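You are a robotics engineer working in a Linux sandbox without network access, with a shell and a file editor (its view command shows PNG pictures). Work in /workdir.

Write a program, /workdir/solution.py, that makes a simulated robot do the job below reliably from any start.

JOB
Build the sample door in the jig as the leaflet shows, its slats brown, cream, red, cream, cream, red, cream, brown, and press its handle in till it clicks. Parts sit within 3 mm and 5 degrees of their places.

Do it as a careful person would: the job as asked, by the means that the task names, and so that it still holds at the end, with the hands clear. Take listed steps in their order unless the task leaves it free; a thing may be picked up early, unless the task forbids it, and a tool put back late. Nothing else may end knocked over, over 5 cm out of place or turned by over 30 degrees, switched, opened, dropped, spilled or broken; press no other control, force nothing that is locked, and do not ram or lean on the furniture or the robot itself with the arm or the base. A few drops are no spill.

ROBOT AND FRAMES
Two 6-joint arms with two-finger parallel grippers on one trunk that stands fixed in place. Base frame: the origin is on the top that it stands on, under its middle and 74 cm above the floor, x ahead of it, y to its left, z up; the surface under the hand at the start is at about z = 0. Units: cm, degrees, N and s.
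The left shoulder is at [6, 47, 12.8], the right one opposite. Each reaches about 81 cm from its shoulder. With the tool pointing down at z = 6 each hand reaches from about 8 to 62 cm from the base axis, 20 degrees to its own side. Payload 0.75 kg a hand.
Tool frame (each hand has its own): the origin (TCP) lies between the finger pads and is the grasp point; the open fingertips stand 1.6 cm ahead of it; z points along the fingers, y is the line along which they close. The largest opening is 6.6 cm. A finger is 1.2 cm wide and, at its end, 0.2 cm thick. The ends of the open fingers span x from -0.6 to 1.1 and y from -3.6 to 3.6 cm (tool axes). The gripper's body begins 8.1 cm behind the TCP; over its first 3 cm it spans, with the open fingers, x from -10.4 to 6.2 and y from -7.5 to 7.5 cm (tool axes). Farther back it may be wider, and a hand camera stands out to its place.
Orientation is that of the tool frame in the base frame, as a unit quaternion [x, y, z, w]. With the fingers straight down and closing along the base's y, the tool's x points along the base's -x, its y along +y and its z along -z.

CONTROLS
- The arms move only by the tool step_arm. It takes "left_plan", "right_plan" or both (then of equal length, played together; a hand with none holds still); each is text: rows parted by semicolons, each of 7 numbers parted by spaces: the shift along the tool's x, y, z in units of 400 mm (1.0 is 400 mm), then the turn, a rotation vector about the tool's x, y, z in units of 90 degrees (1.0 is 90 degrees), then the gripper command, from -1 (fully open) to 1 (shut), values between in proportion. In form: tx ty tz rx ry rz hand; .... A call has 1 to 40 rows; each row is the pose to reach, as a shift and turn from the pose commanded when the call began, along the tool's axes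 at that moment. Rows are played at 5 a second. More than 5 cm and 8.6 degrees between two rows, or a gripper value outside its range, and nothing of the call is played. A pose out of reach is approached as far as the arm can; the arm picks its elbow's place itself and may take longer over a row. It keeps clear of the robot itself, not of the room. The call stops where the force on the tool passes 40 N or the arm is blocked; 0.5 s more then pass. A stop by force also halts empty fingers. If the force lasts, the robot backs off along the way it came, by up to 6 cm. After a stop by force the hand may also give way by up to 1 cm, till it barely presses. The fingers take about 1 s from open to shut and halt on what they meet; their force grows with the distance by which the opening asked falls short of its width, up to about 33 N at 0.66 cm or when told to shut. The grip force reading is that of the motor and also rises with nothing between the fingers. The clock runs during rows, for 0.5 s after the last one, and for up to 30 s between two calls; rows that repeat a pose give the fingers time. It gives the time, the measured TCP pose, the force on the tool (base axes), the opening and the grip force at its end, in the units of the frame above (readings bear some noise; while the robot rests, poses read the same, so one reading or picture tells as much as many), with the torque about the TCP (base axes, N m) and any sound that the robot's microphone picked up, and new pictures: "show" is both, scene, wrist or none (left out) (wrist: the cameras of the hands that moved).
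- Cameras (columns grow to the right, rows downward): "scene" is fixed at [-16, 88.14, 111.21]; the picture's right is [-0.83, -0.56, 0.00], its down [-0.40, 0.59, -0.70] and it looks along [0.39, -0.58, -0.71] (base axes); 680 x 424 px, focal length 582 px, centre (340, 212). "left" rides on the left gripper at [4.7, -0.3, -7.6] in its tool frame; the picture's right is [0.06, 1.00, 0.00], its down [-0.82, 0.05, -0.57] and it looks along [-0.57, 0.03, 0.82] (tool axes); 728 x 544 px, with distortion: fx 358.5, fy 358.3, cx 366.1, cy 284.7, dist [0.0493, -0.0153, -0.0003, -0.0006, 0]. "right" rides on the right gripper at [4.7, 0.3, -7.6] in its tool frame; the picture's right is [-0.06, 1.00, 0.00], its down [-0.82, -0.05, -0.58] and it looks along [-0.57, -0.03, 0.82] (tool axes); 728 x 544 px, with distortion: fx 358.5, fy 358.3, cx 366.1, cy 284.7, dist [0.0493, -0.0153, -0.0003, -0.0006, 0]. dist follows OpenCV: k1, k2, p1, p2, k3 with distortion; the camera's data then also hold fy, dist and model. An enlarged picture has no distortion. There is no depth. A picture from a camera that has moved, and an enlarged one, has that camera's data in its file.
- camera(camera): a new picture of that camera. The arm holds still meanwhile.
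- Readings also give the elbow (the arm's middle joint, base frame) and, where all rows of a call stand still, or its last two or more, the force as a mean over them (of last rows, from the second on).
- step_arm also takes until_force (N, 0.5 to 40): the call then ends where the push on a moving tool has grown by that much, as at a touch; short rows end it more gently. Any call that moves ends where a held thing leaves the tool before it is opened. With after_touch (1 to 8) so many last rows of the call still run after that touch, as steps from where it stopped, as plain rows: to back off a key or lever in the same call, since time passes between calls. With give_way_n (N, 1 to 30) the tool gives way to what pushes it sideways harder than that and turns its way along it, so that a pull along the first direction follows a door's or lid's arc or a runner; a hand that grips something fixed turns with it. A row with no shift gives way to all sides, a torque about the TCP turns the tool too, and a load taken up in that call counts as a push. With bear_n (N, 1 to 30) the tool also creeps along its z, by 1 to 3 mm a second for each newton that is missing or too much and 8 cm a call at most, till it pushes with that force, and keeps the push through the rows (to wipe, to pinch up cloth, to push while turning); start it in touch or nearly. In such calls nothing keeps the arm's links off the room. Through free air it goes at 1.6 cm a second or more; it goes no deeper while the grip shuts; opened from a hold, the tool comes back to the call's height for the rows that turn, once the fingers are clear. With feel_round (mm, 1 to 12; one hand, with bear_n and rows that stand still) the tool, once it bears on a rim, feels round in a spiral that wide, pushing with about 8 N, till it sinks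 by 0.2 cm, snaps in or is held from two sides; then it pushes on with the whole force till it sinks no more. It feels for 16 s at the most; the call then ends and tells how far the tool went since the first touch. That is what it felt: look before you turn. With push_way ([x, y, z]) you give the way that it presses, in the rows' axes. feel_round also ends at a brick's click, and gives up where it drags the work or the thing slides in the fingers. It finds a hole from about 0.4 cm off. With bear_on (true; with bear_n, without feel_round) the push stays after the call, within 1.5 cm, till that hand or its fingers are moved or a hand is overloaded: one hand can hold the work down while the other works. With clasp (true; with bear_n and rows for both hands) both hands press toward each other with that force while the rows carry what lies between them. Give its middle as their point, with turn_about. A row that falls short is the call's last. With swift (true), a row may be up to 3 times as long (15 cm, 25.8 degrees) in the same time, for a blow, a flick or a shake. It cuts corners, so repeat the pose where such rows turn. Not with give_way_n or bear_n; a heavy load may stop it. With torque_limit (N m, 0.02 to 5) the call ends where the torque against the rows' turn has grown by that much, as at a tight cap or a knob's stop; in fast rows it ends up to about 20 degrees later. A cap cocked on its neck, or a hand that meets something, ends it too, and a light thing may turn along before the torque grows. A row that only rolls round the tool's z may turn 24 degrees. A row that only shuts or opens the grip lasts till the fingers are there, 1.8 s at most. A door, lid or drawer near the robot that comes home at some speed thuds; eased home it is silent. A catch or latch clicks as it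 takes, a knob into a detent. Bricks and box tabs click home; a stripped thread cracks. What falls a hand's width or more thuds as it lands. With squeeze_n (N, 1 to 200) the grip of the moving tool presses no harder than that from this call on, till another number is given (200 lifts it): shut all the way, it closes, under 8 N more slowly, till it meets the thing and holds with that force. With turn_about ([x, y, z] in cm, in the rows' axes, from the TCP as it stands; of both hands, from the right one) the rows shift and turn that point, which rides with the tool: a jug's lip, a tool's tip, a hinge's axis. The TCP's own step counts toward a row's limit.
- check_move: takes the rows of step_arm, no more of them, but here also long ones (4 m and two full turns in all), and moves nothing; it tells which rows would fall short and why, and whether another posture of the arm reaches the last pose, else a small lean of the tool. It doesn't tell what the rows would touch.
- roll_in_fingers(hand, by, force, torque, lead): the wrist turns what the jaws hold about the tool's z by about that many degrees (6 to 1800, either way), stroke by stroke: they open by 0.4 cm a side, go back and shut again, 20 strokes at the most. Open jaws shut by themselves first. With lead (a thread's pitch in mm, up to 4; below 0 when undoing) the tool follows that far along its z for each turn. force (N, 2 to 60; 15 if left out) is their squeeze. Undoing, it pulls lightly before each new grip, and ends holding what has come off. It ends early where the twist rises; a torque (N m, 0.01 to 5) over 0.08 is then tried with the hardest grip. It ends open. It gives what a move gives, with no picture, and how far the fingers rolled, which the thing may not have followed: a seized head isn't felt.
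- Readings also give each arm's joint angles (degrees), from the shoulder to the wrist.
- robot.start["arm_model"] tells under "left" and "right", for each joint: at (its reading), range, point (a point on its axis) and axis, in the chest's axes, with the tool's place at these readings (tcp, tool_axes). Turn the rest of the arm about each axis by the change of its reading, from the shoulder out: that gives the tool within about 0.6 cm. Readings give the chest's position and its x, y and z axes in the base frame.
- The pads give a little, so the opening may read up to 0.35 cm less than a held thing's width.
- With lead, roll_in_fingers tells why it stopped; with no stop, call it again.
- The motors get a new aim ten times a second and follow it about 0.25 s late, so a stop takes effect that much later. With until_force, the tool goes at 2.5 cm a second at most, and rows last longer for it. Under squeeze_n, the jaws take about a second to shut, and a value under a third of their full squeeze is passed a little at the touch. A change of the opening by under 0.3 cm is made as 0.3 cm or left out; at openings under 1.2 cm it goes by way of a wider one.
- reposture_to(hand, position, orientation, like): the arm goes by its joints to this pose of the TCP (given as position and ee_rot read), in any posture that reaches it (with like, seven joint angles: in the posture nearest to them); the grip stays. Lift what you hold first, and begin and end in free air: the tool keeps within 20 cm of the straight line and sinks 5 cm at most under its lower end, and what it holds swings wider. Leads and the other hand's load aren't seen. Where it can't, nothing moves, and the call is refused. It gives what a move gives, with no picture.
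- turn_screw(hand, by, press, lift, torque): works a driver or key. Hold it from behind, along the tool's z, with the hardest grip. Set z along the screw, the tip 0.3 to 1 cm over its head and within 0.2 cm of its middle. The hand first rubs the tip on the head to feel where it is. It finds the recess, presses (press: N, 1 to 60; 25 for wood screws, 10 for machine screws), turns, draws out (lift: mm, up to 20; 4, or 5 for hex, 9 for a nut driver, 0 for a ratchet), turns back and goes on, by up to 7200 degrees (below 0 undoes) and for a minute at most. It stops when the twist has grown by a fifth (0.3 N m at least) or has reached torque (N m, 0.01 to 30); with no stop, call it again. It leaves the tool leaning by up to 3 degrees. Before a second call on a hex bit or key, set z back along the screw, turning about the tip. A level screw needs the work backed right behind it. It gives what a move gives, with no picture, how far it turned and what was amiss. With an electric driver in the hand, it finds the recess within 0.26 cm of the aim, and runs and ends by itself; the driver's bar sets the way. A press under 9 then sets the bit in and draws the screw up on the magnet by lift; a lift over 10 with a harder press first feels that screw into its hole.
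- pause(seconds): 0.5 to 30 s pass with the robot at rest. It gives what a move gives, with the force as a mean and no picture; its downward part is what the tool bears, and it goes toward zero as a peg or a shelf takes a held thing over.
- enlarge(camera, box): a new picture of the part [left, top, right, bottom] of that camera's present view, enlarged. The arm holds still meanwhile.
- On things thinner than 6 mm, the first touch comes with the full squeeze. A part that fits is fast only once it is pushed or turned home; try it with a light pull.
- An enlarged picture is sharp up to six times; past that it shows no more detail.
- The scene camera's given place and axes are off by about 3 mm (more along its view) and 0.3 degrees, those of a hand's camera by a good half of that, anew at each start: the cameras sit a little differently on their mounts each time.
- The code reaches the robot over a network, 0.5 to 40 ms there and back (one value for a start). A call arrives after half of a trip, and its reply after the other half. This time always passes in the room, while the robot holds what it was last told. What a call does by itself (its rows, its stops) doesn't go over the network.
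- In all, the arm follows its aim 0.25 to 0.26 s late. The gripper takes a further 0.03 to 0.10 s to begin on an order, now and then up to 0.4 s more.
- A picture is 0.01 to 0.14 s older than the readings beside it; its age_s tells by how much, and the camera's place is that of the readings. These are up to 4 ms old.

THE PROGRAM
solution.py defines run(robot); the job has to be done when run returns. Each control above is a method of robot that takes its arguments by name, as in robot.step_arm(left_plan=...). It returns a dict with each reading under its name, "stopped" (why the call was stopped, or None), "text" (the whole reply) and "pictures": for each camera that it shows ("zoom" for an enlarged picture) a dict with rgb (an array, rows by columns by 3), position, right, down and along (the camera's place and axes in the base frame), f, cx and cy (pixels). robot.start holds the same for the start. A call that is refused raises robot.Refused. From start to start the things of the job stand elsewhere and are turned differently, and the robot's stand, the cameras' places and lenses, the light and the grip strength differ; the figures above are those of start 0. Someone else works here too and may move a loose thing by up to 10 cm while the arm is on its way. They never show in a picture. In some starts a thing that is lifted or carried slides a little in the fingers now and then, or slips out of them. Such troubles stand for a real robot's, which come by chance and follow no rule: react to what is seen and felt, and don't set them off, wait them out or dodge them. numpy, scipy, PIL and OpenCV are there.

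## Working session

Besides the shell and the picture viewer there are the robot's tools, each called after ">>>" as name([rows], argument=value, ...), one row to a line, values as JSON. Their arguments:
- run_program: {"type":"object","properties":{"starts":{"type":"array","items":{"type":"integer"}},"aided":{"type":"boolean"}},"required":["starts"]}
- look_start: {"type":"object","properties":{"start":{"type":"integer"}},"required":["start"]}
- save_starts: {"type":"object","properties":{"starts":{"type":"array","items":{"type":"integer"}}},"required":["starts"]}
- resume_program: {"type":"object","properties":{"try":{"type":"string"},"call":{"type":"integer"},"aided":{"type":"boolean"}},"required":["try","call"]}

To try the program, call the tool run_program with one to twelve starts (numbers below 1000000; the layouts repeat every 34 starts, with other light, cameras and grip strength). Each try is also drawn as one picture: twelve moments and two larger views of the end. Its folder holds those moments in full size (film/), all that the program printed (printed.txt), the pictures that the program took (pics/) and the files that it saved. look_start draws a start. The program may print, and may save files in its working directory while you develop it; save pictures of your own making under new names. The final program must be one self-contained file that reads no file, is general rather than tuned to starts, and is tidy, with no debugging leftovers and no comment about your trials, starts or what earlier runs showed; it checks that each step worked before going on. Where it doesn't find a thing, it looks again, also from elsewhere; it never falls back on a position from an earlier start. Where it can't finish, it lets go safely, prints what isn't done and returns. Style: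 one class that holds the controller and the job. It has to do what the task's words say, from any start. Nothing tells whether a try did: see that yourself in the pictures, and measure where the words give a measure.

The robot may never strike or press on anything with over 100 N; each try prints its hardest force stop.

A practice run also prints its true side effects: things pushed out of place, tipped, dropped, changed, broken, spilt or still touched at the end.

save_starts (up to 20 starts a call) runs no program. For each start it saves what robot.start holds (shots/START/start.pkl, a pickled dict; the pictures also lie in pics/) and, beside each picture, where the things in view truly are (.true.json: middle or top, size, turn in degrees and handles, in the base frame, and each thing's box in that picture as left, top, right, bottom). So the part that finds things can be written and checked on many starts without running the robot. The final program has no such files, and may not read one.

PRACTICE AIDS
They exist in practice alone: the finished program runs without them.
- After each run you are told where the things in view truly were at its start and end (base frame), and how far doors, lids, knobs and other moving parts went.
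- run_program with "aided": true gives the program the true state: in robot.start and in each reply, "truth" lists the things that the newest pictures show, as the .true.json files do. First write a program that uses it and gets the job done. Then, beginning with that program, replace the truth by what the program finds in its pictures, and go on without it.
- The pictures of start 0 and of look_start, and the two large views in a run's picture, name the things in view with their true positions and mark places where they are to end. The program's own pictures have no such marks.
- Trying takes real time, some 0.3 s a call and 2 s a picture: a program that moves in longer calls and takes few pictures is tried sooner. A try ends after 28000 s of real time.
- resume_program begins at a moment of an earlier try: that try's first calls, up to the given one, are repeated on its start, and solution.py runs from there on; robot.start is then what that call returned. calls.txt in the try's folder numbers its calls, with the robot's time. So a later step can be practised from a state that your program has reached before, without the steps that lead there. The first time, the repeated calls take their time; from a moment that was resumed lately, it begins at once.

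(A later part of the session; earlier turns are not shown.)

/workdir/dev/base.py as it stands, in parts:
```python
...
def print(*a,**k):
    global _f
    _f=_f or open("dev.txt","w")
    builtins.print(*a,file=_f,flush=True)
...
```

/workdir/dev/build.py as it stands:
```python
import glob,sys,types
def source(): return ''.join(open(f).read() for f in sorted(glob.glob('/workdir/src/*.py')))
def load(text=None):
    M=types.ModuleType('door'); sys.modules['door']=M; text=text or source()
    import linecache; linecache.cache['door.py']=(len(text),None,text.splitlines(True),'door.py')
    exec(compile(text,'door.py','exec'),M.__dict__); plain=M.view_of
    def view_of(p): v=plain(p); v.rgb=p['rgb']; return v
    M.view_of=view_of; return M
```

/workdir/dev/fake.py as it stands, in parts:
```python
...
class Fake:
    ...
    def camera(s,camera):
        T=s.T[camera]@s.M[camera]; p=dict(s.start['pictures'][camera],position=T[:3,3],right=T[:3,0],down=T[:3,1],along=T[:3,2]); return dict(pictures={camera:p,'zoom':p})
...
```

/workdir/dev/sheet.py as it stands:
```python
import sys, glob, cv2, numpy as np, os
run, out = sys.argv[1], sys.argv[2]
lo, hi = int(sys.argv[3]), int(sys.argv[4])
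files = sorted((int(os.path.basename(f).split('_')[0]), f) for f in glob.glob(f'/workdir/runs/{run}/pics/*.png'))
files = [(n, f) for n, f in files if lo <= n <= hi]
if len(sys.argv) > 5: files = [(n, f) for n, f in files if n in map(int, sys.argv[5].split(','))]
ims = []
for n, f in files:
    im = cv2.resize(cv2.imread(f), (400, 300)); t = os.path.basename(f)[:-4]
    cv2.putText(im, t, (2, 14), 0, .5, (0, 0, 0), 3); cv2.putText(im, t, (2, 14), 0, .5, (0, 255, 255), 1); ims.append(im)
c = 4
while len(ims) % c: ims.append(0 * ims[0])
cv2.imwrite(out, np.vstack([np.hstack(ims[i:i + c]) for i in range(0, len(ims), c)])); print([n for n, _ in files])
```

```bash
cd /workdir; for s in 115 116 117 119 120 121 122 123 124 125 126; do echo "== $s  $(tail -1 runs/051_start$s/calls.txt)  $(stat -c %y runs/051_start$s/film.png | cut -c12-19)"; cat runs/051_start$s/printed.txt; done; stat -c %y runs/051_start118/film.png; cat dev/harness.py
```

```text
== 115  767 1247.7 s step_arm  00:00:00
Setback with 2 parts in place: the rail isn't where it was.
Setback with 4 parts in place: no free way for the right arm.
Setback with 12 parts in place: the left arm was stopped on its way.
The door is built and its handle has clicked in.
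The tops of the stiles are within 1.2 mm of their places.
== 116  719 1050.3 s step_arm  00:00:00
Setback with 10 parts in place: the slat has slid too far to be handed over like this.
The door is built and its handle has clicked in.
The tops of the stiles are within 0.8 mm of their places.
== 117  715 1096.7 s step_arm  00:00:00
Setback with 12 parts in place: the slotted rail isn't where it was.
The door is built and its handle has clicked in.
The tops of the stiles are within 1.4 mm of their places.
== 119  749 1129.5 s step_arm  00:00:00
Setback with 7 parts in place: no free way for the left arm.
Setback with 8 parts in place: the slat has slipped out of the left hand.
The door is built and its handle has clicked in.
The tops of the stiles are within 1.1 mm of their places.
== 120  844 1292.3 s step_arm  00:00:00
Setback with 0 parts in place: the stile isn't in the door.
Setback with 0 parts in place: the stile isn't in the door.
Setback with 2 parts in place: the rail isn't where it was.
Setback with 6 parts in place: the left arm was stopped on its way.
Setback with 7 parts in place: the right arm was stopped on its way.
Setback with 12 parts in place: the right arm was stopped on its way.
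The door is built and its handle has clicked in.
The tops of the stiles are within 1.3 mm of their places.
== 121  769 1200.9 s step_arm  00:00:00
Setback with 6 parts in place: the left hand doesn't get to the slat.
The door is built and its handle has clicked in.
Squaring the door: the door isn't made out in its jig.
The tops of the stiles are within 1.2 mm of their places.
== 122  846 1292.0 s step_arm  00:00:00
Setback with 1 parts in place: the stile isn't in the door.
The door is built and its handle has clicked in.
The tops of the stiles are within 1.1 mm of their places.
== 123  670 997.1 s step_arm  00:00:00
The door is built and its handle has clicked in.
The tops of the stiles are within 1.1 mm of their places.
== 124  749 1099.9 s step_arm  00:00:00
Setback with 9 parts in place: the slat isn't where it was.
Setback with 12 parts in place: the slotted rail has slipped out of the right hand.
The door is built and its handle has clicked in.
The tops of the stiles are within 1.0 mm of their places.
== 125  750 1074.8 s step_arm  00:00:00
The door is built and its handle has clicked in.
The tops of the stiles are within 1.3 mm of their places.
== 126  779 1180.9 s step_arm  00:00:00
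Setback with 5 parts in place: the slat isn't where it was.
Setback with 8 parts in place: the left arm was stopped on its way.
Setback with 12 parts in place: the right arm was stopped on its way.
The door is built and its handle has clicked in.
The tops of the stiles are within 1.5 mm of their places.
1970-01-01 00:00:00.000000000 +0000
import sys,os,time,pickle,builtins,traceback,numpy as np
sys.path.insert(0,'/workdir/dev')
import build
np.set_printoptions(suppress=True,linewidth=220,precision=2)
class Wrap:
    def __init__(s,robot):
        s._r=robot; s.start=robot.start; s.Refused=robot.Refused; s.n=0; s.calls=[]; s.truth=robot.start.get('truth'); s.time=0; s.real=0
    def __getattr__(s,name):
        f=getattr(s._r,name)
        def call(**k):
            t=time.time(); r=f(**k); s.n+=1; s.real+=time.time()-t; s.time=r.get('time_s',s.time)
            if r.get('truth'): s.truth=r['truth']
            s.calls.append((s.n,name,k,{a:b for a,b in r.items() if a!='pictures'})); return r
        return call
LOG=None
def log(*a):
    global LOG
    LOG=LOG or open('dev.txt','w'); builtins.print(*a,file=LOG,flush=True)
def truth_things(w):
    t=w.truth
    return t['things'] if isinstance(t,dict) else t
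def parts_from_truth(M,things):
    out=[]; fx=[]
    for t in things:
        n=t['name']; x,y,z=t['centre']; T=M.shift(x,y,0)@M.turn('z',t['yaw'])
        if n=='leaflet':
            fx=[(T@M.turn('z',180)@M.shift(0,9.6,0)@M.turn('x',27),M.box(21.5,(-15,0.2),(0,30))),(np.eye(4),M.box((x+10,100),100,(0,100)))]; continue
        kind='slat' if 'slat' in n else 'slotted rail' if 'slotted' in n else 'rail' if 'rail' in n else 'stile' if 'stile' in n else 'handle'
        sh=M.SHAPES[kind]
        T=T@M.shift(0,0,sh.half[2]) if kind not in('stile','handle') else T@M.shift(0,0,.95)@M.turn('z',90)@M.turn('x',-90) if kind=='stile' else T@M.shift(0,0,.68)@M.turn('x',92)
        out.append(M.Record(kind=kind,wood=n.split()[0] if kind=='slat' else 'brass' if kind=='handle' else 'oak',shape=sh,pose=T))
    return out,fx
def places(M,jig):
    out=[('stile','oak',jig@M.turn('z',a)@M.shift(M.POCKET_MIDDLE,0,12.82)@M.turn('y',-90)) for a in(0,180)]; z=3.
    for k,w in[('rail','oak')]+[('slat',w) for w in'walnut maple cherry maple'.split()]+[('rail','oak')]+[('slat',w) for w in'maple cherry maple walnut'.split()]+[('slotted rail','oak')]:
        h=M.SHAPES[k].half[2]; out.append((k,w,jig@M.shift(0,0,z+h))); z+=2*h
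    return out+[('handle','brass',jig@M.shift(0,0,z+1.05))]
import cv2,show
def instrument(M,w):
    """logs fits and steps"""
    fit=M.fit_edges; M.NFIT=0; os.makedirs('fits',exist_ok=True)
    def fit_edges(views,bodies,others,freedoms,*a,**k):
        M.NFIT+=1; tones=[v.tone for v in views]
        if M.SAVE:
            big=[{k:v.__dict__.pop(k) for k in('tone','tints','edges','free') if k in v.__dict__} for v in views]
            blob=pickle.dumps((views,bodies,others,freedoms))
            for v,t in zip(views,big): v.__dict__.update(t)
        t=time.time(); r=fit(views,bodies,others,freedoms,*a,**k)
        log(f'  fit {M.NFIT} call {w.n}',' '.join(f'{b.shown:.0f}:{b.found:.2f}' for b in bodies),'|',' '.join(str(f.step) for f in freedoms[:M.NSTEP]),'%.1fs'%(time.time()-t))
        fresh=M.LASTFIT!=w.n; M.LASTFIT=w.n
        if M.SAVE and fresh and bodies[0].found<0.8 and bodies[0].shown>0: open(f'fits/{M.NFIT:03d}.pkl','wb').write(blob)
        if M.SAVE and (fresh or bodies[0].found>0.6): cv2.imwrite(f'fits/{M.NFIT:03d}.jpg',np.hstack([cv2.resize(show.overlay(M,v,bodies,others),(728,544)) for v in views]))
        return r
    M.fit_edges=fit_edges; M.SAVE=True; M.NSTEP=3; M.LASTFIT=-1
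    def wrap(name,after=None):
        f=getattr(M.DoorBuilder,name)
        def g(s,*a,**k):
            if not after: log(name,[x if isinstance(x,str) else getattr(x,'kind','') for x in a if isinstance(x,str) or hasattr(x,'kind')],'call',w.n,'t',w.time,'real',round(w.real))
            n=w.n; r=f(s,*a,**k)
            if after: after(s,r,w.n-n,*a)
            return r
        setattr(M.DoorBuilder,name,g)
    for n in('inspect','examine','drag','pick','hand_over','watch','confirm','press','put_down','finish','straighten','square','step_aside'): wrap(n)
    M.DoorBuilder.trace=lambda s,*a: log('  trace',*[np.round(x,2) if isinstance(x,(float,list,np.ndarray)) else x for x in a])
    M.print=lambda *a: (log('PRINT',*a),builtins.print(*a))
    wrap('sight_built',lambda s,r,n,*a: log('  heights',r))
    adv=M.DoorBuilder.advance
    def advance(s):
        checkpoint(s,w,str(w.n),quiet=True); log('STEP',len(s.built),s.holder(),'call',w.n,'t',w.time)
        if s.confirmed>=getattr(M,'STOP',99): raise RuntimeError('enough')
        adv(s)
    M.DoorBuilder.advance=advance
    def settled(s,r,n,h,tool,*a): d,an=M.apart(s.tool(h),tool); log(f'  settle {h[0]} {r:.2f} n={n} {d:.2f} {an:.2f}')
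    wrap('settle',settled)
    wrap('grip',lambda s,r,n,h,o: log(f'  grip {h[0]} {o:.1f} -> {s.width(h)} F {s.reading[h+"_grip_force"]} n={n}'))
    def sent(s,r,n,h,*a):
        if not r: log('  STOP',h,'call',w.n,s.read_joints(h).round(),s.tool(h)[:3,3].round(),s.reading['stopped'],[l for l in s.reading['text'].split('\n') if l and not l.startswith(('left_','right_','chest','time','stops so far')) and 'joints allow a turn' not in l])
        else:
            l=[l for l in s.reading['text'].split('\n') if l and not l.startswith(('left_','right_','chest','time','stops so far')) and 'joints allow a turn' not in l]
            if l: log('  note',l)
    wrap('send',sent)
def checkpoint(d,w,name,extra=None,quiet=False):
    for a in d.arms.values(): a.lens.rgb=a.lens.tone=None
    st={k:v for k,v in d.__dict__.items() if k not in('robot','reading','probe','start','survey')}; pickle.dump((st,extra,w.n),open(f'ck_{name}.pkl','wb'))
    if not quiet: log('CHECKPOINT',name,'call',w.n)
def restore(d,path):
    st,extra,n=pickle.load(open(path,'rb')); d.__dict__.update(st); return extra
def true_parts(M,st):
    import json
    return parts_from_truth(M,json.load(open(f'/workdir/shots/{st%34}/pics/000_scene.true.json'))['things'])[0]
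def compare(M,d,T):
    out=[]; used=set(); E=[]
    for t in T:
        stuff={'walnut':'brown','maple':'cream','cherry':'red'}.get(t.wood,t.wood)
        p=min(d.loose,key=lambda p:M.length(p.pose[:2,3]-t.pose[:2,3]),default=None); e=p.pose[:2,3]-t.pose[:2,3] if p else np.array([99,99])
        if M.length(e)>4: out.append(f'MISSED {t.kind} {stuff} {t.pose[:2,3]}'); continue
        used.add(id(p)); E.append([*e,p.rank])
        if (p.kind,p.stuff)!=(t.kind,stuff): out.append(f'WRONG {t.kind} {stuff} as {p.kind} {p.stuff} {t.pose[:2,3]} r{p.rank:.2f}')
        elif p.kind in('stile','handle') and p.pose[:3,2]@t.pose[:3,2]<0: out.append(f'FLIP {p.kind}')
    out+=[f'EXTRA {p.kind} {p.stuff} {p.pose[:2,3]} r{p.rank:.2f}' for p in d.loose if id(p) not in used]
    E=np.array(E).reshape(-1,3); m=np.median(E[:,:2],0)
    return f'offset {m} worst {M.length(E[:,:2]-m).max(initial=0):.1f} minrank {E[:,2].min(initial=9):.2f} '+'; '.join(out)
def keep_views(M):
    f=M.DoorBuilder.take_picture; V=[]
    def g(s,*a,**k):
        v=f(s,*a,**k); V.append(M.Record(**{a:b for a,b in v.__dict__.items() if a!='tone'})); return v
    M.DoorBuilder.take_picture=g; return V
def droppy(M,w,st,p):
    rnd=np.random.default_rng(st+int(time.time())%1000*1000); play,note,follow=M.DoorBuilder.play,M.DoorBuilder.note_hold,M.DoorBuilder.follow; S={'left':None,'n':set()}
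    def note_hold(s,hand,part,*a):
        note(s,hand,part,*a); step=len(s.built)
        S['left']=rnd.uniform(3,45) if step not in S['n'] and rnd.random()<p*(1 if part.kind=='slat' else 1.6) else None
    def f(s,hand,way):
        S['on']=True
        try: return follow(s,hand,way)
        finally: S['on']=False
    def g(s,hand,joints):
        arm=s.arms[hand]
        if not(S.get('on') and arm.held and S['left']): return play(s,hand,joints)
        P=np.vstack([s.tool(hand)[:3,3],M.link_poses(s.shoulder(hand),joints)[2][:,:3,3]]); c=np.cumsum(M.length(np.diff(P,axis=0)))
        if c[-1]<S['left']: S['left']-=c[-1]; return play(s,hand,joints)
        k=int(np.searchsorted(c,S['left']))+1; S['left']=None; S['n'].add(len(s.built))
        play(s,hand,joints[:k]); T=s.tool(hand)@arm.held.grasp
        log('  DROP',arm.held.kind,'call',w.n,T[:3,3].round(),T[:3,0].round(1),'jig',s.jig.pose[:2,3].round())
        s.grip(hand,6.6); s.send(hand,[arm.aim]*3)
        if abs(s.tool(hand)[2,1])>.75: s.send(hand,[arm.aim@M.shift(0,0,-2.5)]*3)
        s.grip(hand,0); return False
    M.DoorBuilder.play,M.DoorBuilder.note_hold,M.DoorBuilder.follow=g,note_hold,f
def main(M,robot,resume=None,save=True,tweak=None,drop=0):
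    w=Wrap(robot); instrument(M,w); M.SAVE=save; st=int(os.getcwd().split('start')[-1].split('_')[0])
    if drop: droppy(M,w,st,drop)
    try:
        if resume:
            ck=pickle.load(open(f'/workdir/runs/{resume[0]}/ck_{resume[1]}.pkl','rb')); d=M.DoorBuilder.__new__(M.DoorBuilder); d.__dict__.update(ck[0]); d.robot=w; d.reading=robot.start; w.n=ck[2]; d.survey=lambda:None
            upgrade(M,d)
            if tweak: tweak(d)
        else:
            d=M.DoorBuilder(w); sv=d.survey
            def survey(): sv(); log('SURVEY',w.time,d.jig.pose[:2,3],compare(M,d,true_parts(M,st)),list(d.fixtures))
            d.survey=survey
        d.build()
    except Exception: log(traceback.format_exc())
    log('end',w.time,round(w.real)); pickle.dump(w.calls,open('calls.pkl','wb'))
def upgrade(M,d):
    for t in d.things()+[a.held for a in d.arms.values() if a.held]: t.shape=M.SHAPES[t.kind]
    d.__dict__.setdefault('confirmed',len(d.built)); d.__dict__.setdefault('clicked',False); d.__dict__.setdefault('surveyed',True); d.__dict__.setdefault('failed_grasps',[])
    d.disturbed=bool(d.disturbed)
    for t in d.things()+[a.held for a in d.arms.values() if a.held]: t.__dict__.setdefault('examined',False)
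    for a in d.arms.values():
        if a.held:
            a.held.__dict__.setdefault('in_hand',a.held.grasp); a.held.__dict__.setdefault('setbacks',0); a.held.hold.__dict__.setdefault('margin',1); a.held.hold.__dict__.setdefault('middle',M.grasps_for(a.held.kind)[0].middle)
def find_resume(run,robot):
    import re
    st=int(os.getcwd().split('start')[-1].split('_')[0]); name=f'{run}_start{st}'
    C=[(abs(float(m[2])-robot.start['time_s']),int(m[1])) for m in re.finditer(r'^STEP \d+ \w+ call (\d+) t ([\d.]+)',open(f'/workdir/runs/{name}/dev.txt').read(),re.M)]
    return name,min(C,key=lambda c:(c[0],-c[1]))[1]
```

```bash
cd /workdir; for s in 120 122; do ls runs/051_start$s/pics | grep png | sort -n | sed -n '20,110p' | tr '\n' ' '; echo; done; python dev/sheet.py 051_start120 /tmp/s1.png 75 150;  python dev/sheet.py 051_start122 /tmp/s2.png 130 215
```

```text
048_right.png 050_left.png 053_left.png 055_right.png 058_right.png 060_left.png 063_zoom.png 067_zoom.png 076_right.png 079_right.png 086_right.png 090_zoom.png 094_zoom.png 101_right.png 106_zoom.png 107_right.png 111_zoom.png 112_right.png 115_zoom.png 116_right.png 121_right.png 124_right.png 126_left.png 128_right.png 132_left.png 134_left.png 137_left.png 139_left.png 142_zoom.png 146_zoom.png 153_left.png 156_left.png 158_right.png 159_left.png 161_right.png 162_left.png 169_right.png 173_zoom.png 174_right.png 178_zoom.png 179_right.png 181_zoom.png 182_right.png 188_right.png 190_right.png 192_left.png 194_right.png 196_left.png 199_left.png 203_left.png 206_left.png 208_zoom.png 212_zoom.png 218_left.png 220_left.png 224_right.png 225_left.png 227_right.png 228_left.png 235_right.png 238_zoom.png 239_right.png 245_zoom.png 246_right.png 248_zoom.png 249_right.png 254_right.png 256_right.png 259_zoom.png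 262_zoom.png 267_right.png 271_zoom.png 272_right.png 279_zoom.png 280_right.png 282_zoom.png 283_right.png 288_right.png 291_right.png 293_zoom.png 295_zoom.png 297_right.png 299_right.png 301_right.png 305_zoom.png 309_zoom.png 315_right.png 317_right.png 321_left.png 322_right.png 324_left.png 
048_right.png 050_left.png 053_left.png 055_left.png 058_right.png 060_left.png 063_left.png 065_left.png 068_right.png 070_right.png 073_right.png 075_right.png 078_right.png 080_left.png 083_right.png 085_right.png 088_right.png 090_left.png 093_right.png 095_zoom.png 099_zoom.png 104_right.png 107_right.png 113_right.png 115_right.png 118_zoom.png 121_zoom.png 127_right.png 132_zoom.png 133_right.png 135_zoom.png 136_right.png 139_zoom.png 140_right.png 145_right.png 149_zoom.png 152_zoom.png 157_right.png 161_zoom.png 162_right.png 167_zoom.png 168_right.png 171_zoom.png 172_right.png 177_right.png 181_right.png 183_left.png 185_right.png 187_left.png 189_right.png 193_right.png 196_right.png 200_right.png 202_left.png 204_left.png 207_right.png 209_right.png 211_left.png 213_left.png 216_zoom.png 220_zoom.png 225_right.png 228_right.png 231_left.png 232_right.png 234_left.png 235_right.png 241_left.png 244_left.png 247_right.png 248_left.png 250_right.png 251_left.png 257_right.png 260_zoom.png 261_right.png 267_zoom.png 268_right.png 270_zoom.png 271_right.png 276_right.png 278_zoom.png 281_zoom.png 286_right.png 291_right.png 295_left.png 296_right.png 298_left.png 299_right.png 305_left.png 308_zoom.png 
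[76, 79, 86, 90, 94, 101, 106, 107, 111, 112, 115, 116, 121, 124, 126, 128, 132, 134, 137, 139, 142, 146]
[132, 133, 135, 136, 139, 140, 145, 149, 152, 157, 161, 162, 167, 168, 171, 172, 177, 181, 183, 185, 187, 189, 193, 196, 200, 202, 204, 207, 209, 211, 213]
```

```bash
cd /workdir; python dev/sheet.py 051_start120 /tmp/s1.png 106 200 106,107,111,112,115,116,121,124,126,128,173,174,178,179,181,182,188,190,192,194;  python dev/sheet.py 051_start122 /tmp/s2.png 130 215 157,161,162,167,168,171,172,177,181,183,185,187
```

```text
[106, 107, 111, 112, 115, 116, 121, 124, 126, 128, 173, 174, 178, 179, 181, 182, 188, 190, 192, 194]
[157, 161, 162, 167, 168, 171, 172, 177, 181, 183, 185, 187]
```

View /tmp/s1.png

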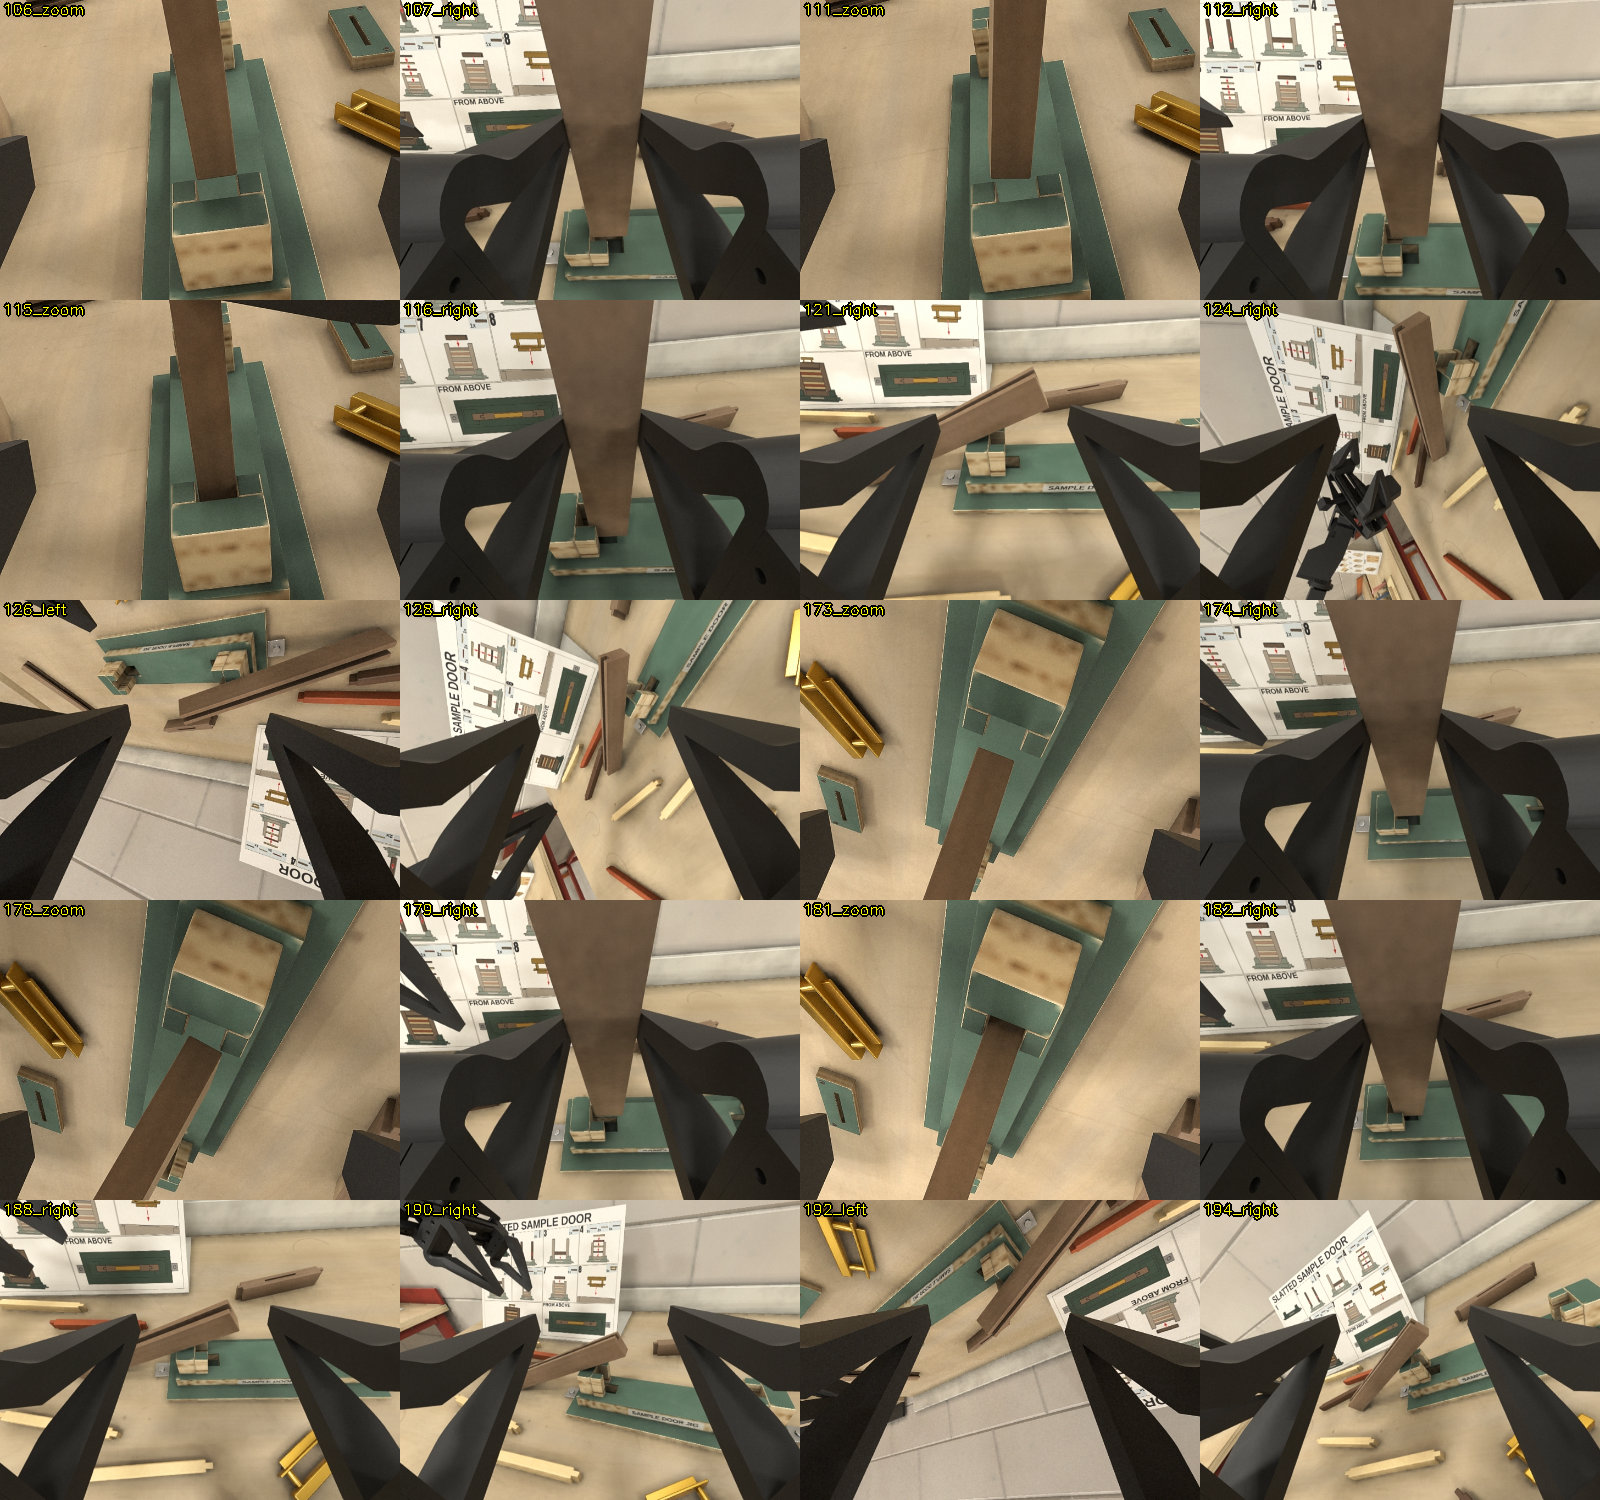

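View /tmp/s2.png

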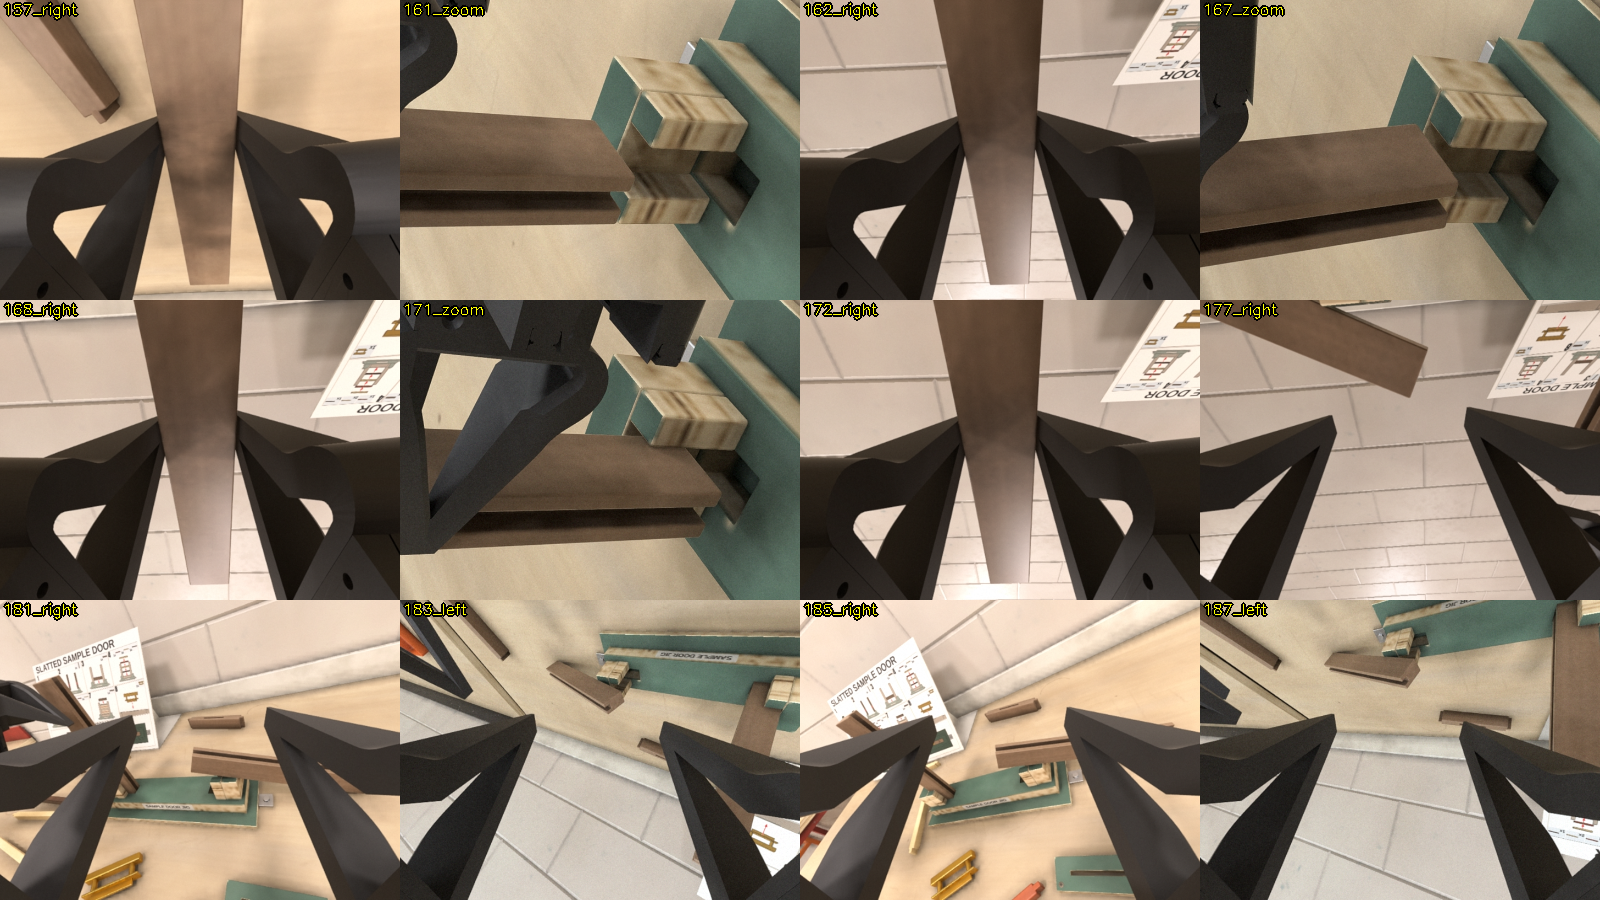

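```bash
cd /workdir; grep -l "stile isn't in the door" runs/*/printed.txt; cat runs/051_start120/pics/116_right.json; echo; sed -n 98,122p runs/051_start120/calls.txt; echo; sed -n 160,182p runs/051_start120/calls.txt;  echo; sed -n 150,172p runs/051_start122/calls.txt; ls dev | tr '\n' ' '
```

```text
runs/051_start120/printed.txt
runs/051_start122/printed.txt
{"position": [34.11, -3.37, 21.94], "right": [-0.0455, -0.9963, -0.074], "down": [-0.7341, 0.0836, -0.6739], "along": [0.6775, 0.0237, -0.7351], "f": 358.5, "cx": 366.1, "cy": 284.7, "fy": 358.3, "dist": [0.0493, -0.0153, -0.0003, -0.0006, 0], "model": "radial", "age_s": 0.119}
98 160.3 s step_arm
99 160.4 s camera
100 164.2 s step_arm
101 164.2 s camera
102 168.9 s step_arm
103 168.9 s camera
104 171.7 s step_arm
105 171.8 s camera
106 178.2 s step_arm
107 179.7 s step_arm
108 179.7 s camera
109 182.9 s step_arm
110 182.9 s camera
111 188.9 s step_arm
112 188.9 s camera
113 192.3 s step_arm
114 192.3 s camera
115 201.1 s step_arm
116 201.1 s enlarge
117 202.9 s step_arm
118 203.8 s step_arm
119 204.5 s step_arm
120 204.6 s enlarge
121 205.9 s step_arm
122 206.8 s step_arm

160 255.9 s camera
161 259.9 s step_arm
162 259.9 s camera
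163 262.0 s step_arm
164 262.0 s camera
165 263.5 s step_arm
166 263.6 s camera
167 266.7 s step_arm
168 266.7 s camera
169 274.4 s step_arm
170 275.5 s step_arm
171 278.3 s step_arm
172 278.3 s camera
173 281.0 s step_arm
174 281.0 s camera
175 288.3 s step_arm
176 288.3 s enlarge
177 290.1 s step_arm
178 290.8 s step_arm
179 291.5 s step_arm
180 291.5 s enlarge
181 292.9 s step_arm
182 294.0 s step_arm

150 253.0 s step_arm
151 254.4 s step_arm
152 254.4 s camera
153 258.6 s step_arm
154 258.7 s camera
155 260.6 s step_arm
156 260.6 s camera
157 263.1 s step_arm
158 263.1 s camera
159 266.2 s step_arm
160 266.2 s camera
161 274.6 s step_arm
162 278.9 s step_arm
163 278.9 s camera
164 283.7 s step_arm
165 284.6 s step_arm
166 284.6 s camera
167 293.2 s step_arm
168 296.1 s step_arm
169 296.1 s camera
170 300.9 s step_arm
171 301.0 s camera
172 304.5 s step_arm
__pycache__ an1.pkl an1.py an2.py an3.py an4.py an5.py ba.py ba3.pkl base.py bp.py build.py cal.py cal2.pkl cal2.py ck.py edit.py fake.py feas.py final.py forces.py grip.py harness.py jig0.py kin.py lay.pkl lay.py lg.sh lint.py mont.py ov.py pics.py plot.py rd.py sheet.py show.py slot.pkl sm.sh sol_main.py solution_031.py solution_051.py solution_harness.py src_016 src_020 src_023 src_026 src_029 src_034 src_039 src_043 src_043b src_050 src_051 t1.py t2.py t3.py t4.py t5.py t6.py t7.py t8.py t_col.py t_det.py t_door.py t_fit.py t_handle.py t_handle2.py t_plan.py t_replay.py t_slot.py t_slot2.py t_slot3.py t_stray.py vis.py 
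```

```bash
cd /workdir; for r in 030 035 040 043 047 050; do f=$(ls -d runs/${r}_* | head -1); echo $f; ls $f | grep -v "^ck_" | tr '\n' ' '; echo; done; grep -c "" runs/04*/printed.txt | tr '\n' ' '; grep -h "stile" runs/0[345]*/printed.txt | sort | uniq -c | sort -rn | head -30
```

```text
runs/030_start57
calls.pkl calls.txt dev.txt film film.png fits pics printed.txt solution.py 
runs/035_start83
calls.pkl calls.txt dev.txt film film.png fits pics printed.txt solution.py 
runs/040_start97
calls.txt film film.png pics printed.txt solution.py three.png 
runs/043_start103
calls.pkl calls.txt dev.txt film film.png fits pics printed.txt solution.py 
runs/047_start104
calls.pkl calls.txt dev.txt film film.png fits pics printed.txt solution.py 
runs/050_start111
calls.pkl calls.txt dev.txt film film.png fits pics printed.txt solution.py 
runs/040_start97/printed.txt:0 runs/041_start97/printed.txt:2 runs/042_start96/printed.txt:1 runs/043_start103/printed.txt:8 runs/043_start104/printed.txt:21 runs/043_start105/printed.txt:6 runs/043_start106/printed.txt:2 runs/043_start107/printed.txt:2 runs/043_start108/printed.txt:4 runs/043_start109/printed.txt:5 runs/043_start110/printed.txt:5 runs/043_start111/printed.txt:16 runs/043_start112/printed.txt:4 runs/043_start113/printed.txt:2 runs/043_start114/printed.txt:3 runs/044_start111/printed.txt:2 runs/045_start104/printed.txt:3 runs/046_start111/printed.txt:2 runs/047_start104/printed.txt:0 runs/048_start104/printed.txt:0 runs/049_start111/printed.txt:3       8 The tops of the stiles are within 1.5 mm of their places.
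      7 The tops of the stiles are within 1.4 mm of their places.
      5 The tops of the stiles are within 1.2 mm of their places.
      4 The tops of the stiles are within 1.3 mm of their places.
      4 The tops of the stiles are within 1.0 mm of their places.
      3 The tops of the stiles are within 1.1 mm of their places.
      3 Part 2: the stile isn't where it was.
      2 The tops of the stiles are within 1.7 mm of their places.
      2 The tops of the stiles are within 1.6 mm of their places.
      2 The tops of the stiles are within 0.8 mm of their places.
      2 The tops of the stiles are within 0.7 mm of their places.
      2 Setback with 0 parts in place: the stile isn't in the door.
      2 Setback with 0 parts in place: the stile has slipped out of the right hand.
      2 Part 1: the stile has slipped out of the right hand.
      1 The tops of the stiles are within 0.9 mm of their places.
      1 The tops of the stiles are within 0.6 mm of their places.
      1 The tops of the stiles are within 0.4 mm of their places.
      1 Setback with 1 parts in place: the stile isn't in the door.
      1 Setback with 0 parts in place: the stile isn't where it was.
      1 Part 2: the stile has slipped out of the right hand.
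      1 Part 2: the right hand doesn't get to the stile.
      1 Part 1: the stile isn't where it was.
```

```bash
cd /workdir; ls -d runs/0[2-4]* | wc -l; diff dev/src_043/g_seat.py dev/src_051/g_seat.py | head -220; diff dev/src_043/c_control.py dev/src_051/c_control.py | head -200
```

```text
92
50c50,51
<         joints = self.viewpoint(watcher, points, toward, distance, avoid=avoid, glass=swept, without=self.built + [self.jig])
---
>         joints = self.viewpoint(watcher, points, toward, distance, avoid=avoid, glass=swept,
>                                 without=self.built + [self.jig])
60,63c61,71
<         pose = self.sight_held(hand, leeway, self.take_picture(OTHER[hand], points), *self.door_play())
<         if pose is None:
<             raise Setback(f"the {self.arms[hand].held.kind} isn't made out over the door")
<         return pose
---
>         """Finds the held part and the door in the views of both hands, and makes sure of a rail's top once more."""
>         part, view = self.arms[hand].held, self.take_picture(OTHER[hand], points)
>         part.pose = seen = self.sight_held(hand, leeway, view, *self.door_play())
>         if seen is None:
>             raise Setback(f"the {part.kind} isn't made out over the door")
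>         if self.tell_rail(part, [view]):
>             over = inverse(seen) @ part.pose
>             part.in_hand, part.grasp = part.in_hand @ over, part.grasp @ over
>             part.hold = Record(**{**vars(part.hold), "side": (part.hold.side + 2 * (over[2, 2] < 0)) % 4})
>             raise Setback("a rail isn't as it seemed on the bench")
>         return seen
85,86c93,94
<             return (self.mouth(part, seating.place) @ shift(along, across, up) @ shift(*way.corner, 0) @ turn("y", pitch)
<                     @ turn("x", -roll) @ shift(*-np.array(way.corner), 0) @ foot)
---
>             return (self.mouth(part, seating.place) @ shift(along, across, up) @ shift(*way.corner, 0)
>                     @ turn("y", pitch) @ turn("x", -roll) @ shift(*-np.array(way.corner), 0) @ foot)
114,115c122,123
<             self.carry_through(hand, [foot @ shift(out, 0, up) @ turn("y", -lean) @ inverse(foot) @ seating.place
<                                       for out, up, lean in ((0.25, 3.2, 3), (0.25, 1.2, 3), (0.05, 0.6, 1), (0, 0, 0))], 0.4)
---
>             out, up, lean = np.transpose([(0.25, 3.2, 3), (0.25, 1.2, 3), (0.05, 0.6, 1), (0, 0, 0)])
>             self.carry_through(hand, foot @ shift(out, 0, up) @ turn("y", -lean) @ inverse(foot) @ seating.place, 0.4)
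209c217
<         """Fits the door and its jig in these views; gives how far each stile's top is off its place, in the jig's axes."""
---
>         """Fits the door and its jig in these views; gives how far each stile's top is off, in the jig's axes."""
247c255
<         """Measures how upright the stiles stand, since the jig leaves them and the bars some play, and sets them right."""
---
>         """Measures how upright the stiles stand, since the jig leaves them some play, and sets them right."""
279c287
<         if (part.kind, part.stuff) != STEPS[step]:
---
>         if (part.kind, part.stuff) != STEPS[step] or part.setbacks >= 4:
310a319
>             part.setbacks += 1
316a326,336
>     def attempt(self, action, *arguments):
>         """Carries out an action; after a setback it says so, gets ready for the next one and gives False."""
>         try:
>             action(*arguments)
>         except (Setback, self.robot.Refused) as trouble:
>             print(f"Setback with {self.confirmed} parts in place: {trouble}.")
>             with suppress(Setback, self.robot.Refused):
>                 self.recover()
>             return False
>         return True
> 
320,321c340,341
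<             with suppress(Setback):
<                 self.withdraw(hand)
---
>             self.attempt(self.withdraw, hand)
>             for _ in range(8):
323,325c343,344
<                     self.put_down(hand)
<             with suppress(Setback):
<                 self.go(hand, PARKED[hand])
---
>                     self.attempt(self.put_down, hand)
>             self.attempt(self.go, hand, PARKED[hand])
328c347
<         tries = Counter()
---
>         effort = Counter()
331,341c350,353
<             while self.confirmed < len(STEPS):
<                 tries[self.confirmed] += 1
<                 if tries[self.confirmed] > 45:
<                     raise Stuck(f"the {STEPS[self.confirmed][0]} can't be brought into its place")
<                 try:
<                     self.advance()
<                 except (Setback, self.robot.Refused) as trouble:
<                     print(f"Part {self.confirmed + 1}: {trouble}.")
<                     tries[self.confirmed] += 2
<                     with suppress(Setback):
<                         self.recover()
---
>             while (step := self.confirmed) < len(STEPS):
>                 if effort[step] > 60:
>                     raise Stuck(f"the {STEPS[step][0]} can't be brought into its place")
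>                 effort[step] += 1 if self.attempt(self.advance) else 3
276c276,277
<         rows, here = [], link_poses(self.shoulder(hand), self.arms[hand].goal + self.bend(hand, self.arms[hand].goal))[2]
---
>         rows, goal = [], self.arms[hand].goal
>         here = link_poses(self.shoulder(hand), goal + self.bend(hand, goal))[2]
372c373,374
<         The boxes in avoid are kept clear of and looked past; those in glass and the things in without are only kept clear of.
---
>         The boxes in avoid are kept clear of and looked past; those in glass and the things in without are only
>         kept clear of.
390c392,393
<         seen = in_picture(lens, pixels[chosen], 15) & ~hidden(fingers, local.reshape(-1, 3), np.zeros(3)).reshape(local.shape[:2])
---
>         behind_fingers = hidden(fingers, local.reshape(-1, 3), np.zeros(3)).reshape(local.shape[:2])
>         seen = in_picture(lens, pixels[chosen], 15) & ~behind_fingers
```

```bash
cd /workdir; python - <<'EOF'
import glob,os,json,re
for s,pics in ((120,(115,181,248)),(122,(171,139))):
    calls=[l.split() for l in open(f'runs/051_start{s}/calls.txt')]
    shots=[c for c in calls if c[3] in('camera','enlarge')]
    files=sorted((int(os.path.basename(f).split('_')[0]),os.path.basename(f)) for f in glob.glob(f'runs/051_start{s}/pics/*.png') if not os.path.basename(f).startswith('000'))
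    print(len(shots),len(files))
    for p in pics:
        k=[n for n,_ in files].index(p); c=int(shots[k][0])
        print(s,files[k],'call',c,[' '.join(x[:2]+x[3:]) for x in calls[c-3:c+9]])
EOF
```

```text
304 304
120 (115, '115_zoom.png') call 93 ['91 149.0 camera', '92 153.3 step_arm', '93 153.3 enlarge', '94 153.3 camera', '95 156.4 step_arm', '96 157.3 step_arm', '97 158.6 step_arm', '98 160.3 step_arm', '99 160.4 camera', '100 164.2 step_arm', '101 164.2 camera', '102 168.9 step_arm']
120 (181, '181_zoom.png') call 152 ['150 240.8 camera', '151 245.4 step_arm', '152 245.4 enlarge', '153 245.4 camera', '154 248.7 step_arm', '155 249.6 step_arm', '156 250.9 step_arm', '157 253.1 step_arm', '158 253.1 camera', '159 255.9 step_arm', '160 255.9 camera', '161 259.9 step_arm']
120 (248, '248_zoom.png') call 213 ['211 330.1 camera', '212 334.9 step_arm', '213 334.9 enlarge', '214 335.0 camera', '215 338.1 step_arm', '216 339.0 step_arm', '217 340.3 step_arm', '218 342.0 step_arm', '219 342.0 camera', '220 346.7 step_arm', '221 346.7 camera', '222 351.6 step_arm']
313 313
122 (171, '171_zoom.png') call 143 ['141 236.9 camera', '142 241.1 step_arm', '143 241.1 enlarge', '144 241.2 camera', '145 244.2 step_arm', '146 245.1 step_arm', '147 246.4 step_arm', '148 248.2 step_arm', '149 248.2 camera', '150 253.0 step_arm', '151 254.4 step_arm', '152 254.4 camera']
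122 (139, '139_zoom.png') call 114 ['112 190.5 camera', '113 195.3 step_arm', '114 195.3 enlarge', '115 195.4 camera', '116 198.6 step_arm', '117 199.5 step_arm', '118 200.9 step_arm', '119 203.2 step_arm', '120 203.2 camera', '121 212.6 step_arm', '122 214.6 step_arm', '123 214.6 enlarge']
```

```bash
cd /workdir; cat > solution.py <<'EOF'
def run(robot):
    r = robot.start
    print(r["text"])
    for cam in ("left", "right"):
        r = robot.camera(camera=cam)
    r = robot.pause(seconds=0.5)
    print(r["text"])
    r = robot.camera(camera="scene")
    print([t for t in (r["truth"]["things"] if isinstance(r["truth"], dict) else r["truth"]) if "stile" in t["name"]])
EOF
```

```text
(no output)
```

>>> resume_program(try="051_start120", call=95, aided=true)

```text
start 120: the program ran to its end; ended at 157 s after 4 calls; force stops 0; side effects: sd stile0 is still touched; picture: runs/052_start120/film.png
truly, at the start (base frame, cm): grooved oak stile middle [42.3, -40.1, 1.0], turned -78.0 degrees; grooved oak stile middle [50.6, -51.1, 1.0], turned -72.0 degrees; plain oak rail middle [14.2, -18.2, 1.5], turned -180.0 degrees; walnut slat middle [45.0, 23.7, 0.8], turned -81.0 degrees; maple slat middle [27.6, 7.0, 0.8], turned -87.0 degrees; cherry slat middle [49.7, 17.8, 0.8], turned -92.0 degrees; maple slat middle [33.0, 18.6, 0.8], turned 80.0 degrees; plain oak rail middle [11.5, -31.1, 1.5], turned -53.0 degrees; maple slat middle [54.5, 29.6, 0.8], turned -95.0 degrees; cherry slat middle [22.1, 33.2, 0.8], turned -137.0 degrees; maple slat middle [15.7, 9.3, 0.8], turned 120.0 degrees; walnut slat middle [58.3, -1.5, 0.8], turned 174.0 degrees; slotted oak rail middle [57.9, -14.5, 1.5], turned 104.0 degrees; brass carrying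 handle middle [28.5, -12.5, 0.7], turned -54.0 degrees; leaflet middle [67.3, 23.4, 13.3], turned -90.0 degrees
truly, at the end (base frame, cm): grooved oak stile middle [41.0, -0.8, 15.0], turned 92.0 degrees; grooved oak stile middle [50.6, -51.1, 1.0], turned -72.0 degrees; plain oak rail middle [14.2, -18.2, 1.5], turned -180.0 degrees; walnut slat middle [45.0, 23.7, 0.8], turned -81.0 degrees; maple slat middle [27.6, 7.0, 0.8], turned -87.0 degrees; cherry slat middle [49.7, 17.8, 0.8], turned -92.0 degrees; maple slat middle [33.0, 18.6, 0.8], turned 80.0 degrees; plain oak rail middle [11.5, -31.1, 1.5], turned -53.0 degrees; maple slat middle [54.5, 29.6, 0.8], turned -95.0 degrees; cherry slat middle [22.1, 33.2, 0.8], turned -137.0 degrees; maple slat middle [15.7, 9.3, 0.8], turned 120.0 degrees; walnut slat middle [18.1, -8.4, 0.8], turned -137.0 degrees; slotted oak rail middle [57.9, -14.5, 1.5], turned 104.0 degrees; brass carrying handle middle [28.5, -12.5, 0.7], turned -54.0 degrees; leaflet middle [67.3, 23.4, 13.3], turned -90.0 degrees
time_s: 156.4
left_position: [41.3, 13.64, 16.47]
left_ee_rot: [-0.519, 0.579, -0.468, -0.421]
left_force: [-0.2, 0.0, 0.3]
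left_torque: [0.02, 0.01, -0.02]
left_grip_width: 6.61
left_grip_force: 0.1
left_joint angles: [21.4, 17.5, 0.0, 111.8, 94.0, 65.9, 46.0]
left_elbow: [19.71, 41.61, 39.59]
right_position: [40.7, -1.88, 14.35]
right_ee_rot: [0.768, -0.001, 0.64, 0.007]
right_force: [-1.5, -2.7, 13.3]
right_torque: [-0.23, 0.05, 0.02]
right_grip_width: 3.14
right_grip_force: 33.0
right_joint angles: [71.6, 35.5, 0.0, 86.3, -90.4, 69.6, -60.3]
right_elbow: [12.99, -25.9, 33.79]
right joints allow a turn about the tool's z of: [230.0, -110.0]
chest position: [0.01, 0.0, 12.81]
chest axes: [[1.0, 0.0, 0.0002], [0.0, 1.0, 0.0], [-0.0002, 0.0, 1.0]]
time_s: 157.4
left_position: [41.3, 13.64, 16.46]
left_ee_rot: [-0.52, 0.578, -0.468, -0.42]
left_force: [0.1, -0.3, 0.4]
left_mean force: [-0.16, 0.33, 0.58]
left_torque: [-0.02, -0.01, -0.03]
left_grip_width: 6.61
left_grip_force: 0.1
left_joint angles: [21.4, 17.5, 0.0, 111.8, 94.0, 65.9, 46.0]
left_elbow: [19.71, 41.61, 39.59]
right_position: [40.7, -1.85, 14.34]
right_ee_rot: [0.768, 0.0, 0.641, 0.007]
right_force: [-1.7, -2.6, 14.0]
right_mean force: [-1.5, -2.81, 13.08]
right_torque: [-0.28, 0.03, 0.0]
right_grip_width: 3.14
right_grip_force: 33.3
right_joint angles: [71.7, 35.6, 0.0, 86.2, -90.4, 69.6, -60.4]
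right_elbow: [13.01, -25.8, 33.7]
chest position: [0.01, 0.0, 12.81]
chest axes: [[1.0, 0.0, 0.0002], [0.0, 1.0, 0.0], [-0.0002, 0.0, 1.0]]
[{'name': 'grooved oak stile', 'centre': [41.0, -0.8, 15.0], 'size': [3.2, 1.9, 24.0], 'yaw': 92.0, 'tilt': 1, 'foot_top_z': [2.9, 27.0]}, {'name': 'grooved oak stile', 'centre': [50.6, -51.1, 1.0], 'size': [3.2, 1.9, 24.0], 'yaw': -72.0, 'tilt': 90, 'foot_top_z': [0.0, 1.9]}]
```

```bash
cd /workdir; cp solution.py dev/probe.py; cp dev/solution_051.py solution.py; ls runs | tail -2
```

```text
051_start126
052_start120
```

```bash
cd /workdir; ls runs/052_start120/pics; cat shots/18/pics/000_scene.true.json | python -c "
import json,sys
d=json.load(sys.stdin); print([k for k in d]); print({k:v for k,v in d.items() if k!='things'})"; cat dev/forces.py | head -30; python - <<'EOF'
import cv2,glob,numpy as np
f=sorted(glob.glob('/workdir/runs/052_start120/pics/*.png')); print(f)
ims=[cv2.imread(x) for x in f if ('left' in x or 'right' in x)][-2:]
cv2.imwrite('/tmp/s1.png',np.hstack(ims))
EOF
```

```text
119_left.json
119_left.png
120_right.json
120_right.png
122_scene.json
122_scene.png
['time_s', 'things']
{'time_s': 0.0}
"""forces.py NNN [limit]: calls with a large force, with the step they belong to"""
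import sys,re; sys.path.insert(0,'/workdir/dev')
from ck import *
limit=float(sys.argv[2]) if len(sys.argv)>2 else 12
for path in sorted(glob.glob(f'/workdir/runs/{sys.argv[1]}*')):
    run=path.split('/')[-1]; steps=[(int(m[3]),m[1]+m[2]) for l in open(path+'/dev.txt',errors='ignore') if (m:=re.match(r"(\w+) (\[.*\]) call (\d+)",l))]
    out={}
    for n,name,k,r in calls(run):
        if 'left_force' not in r: continue
        F=[np.linalg.norm(r[h+'_force']) for h in M.HANDS]
        if max(F)>limit:
            s=[x for x in steps if x[0]<n][-1:] or [(0,'survey')]; key=s[0][1].replace("'",'')+str(s[0][0])
            if key not in out or max(F)>max(out[key][1:]): out[key]=(n,*F)
    print(run[4:],' '.join(f'{k}@{n}:{a:.0f}/{b:.0f}' for k,(n,a,b) in out.items()))
['/workdir/runs/052_start120/pics/119_left.png', '/workdir/runs/052_start120/pics/120_right.png', '/workdir/runs/052_start120/pics/122_scene.png']
```

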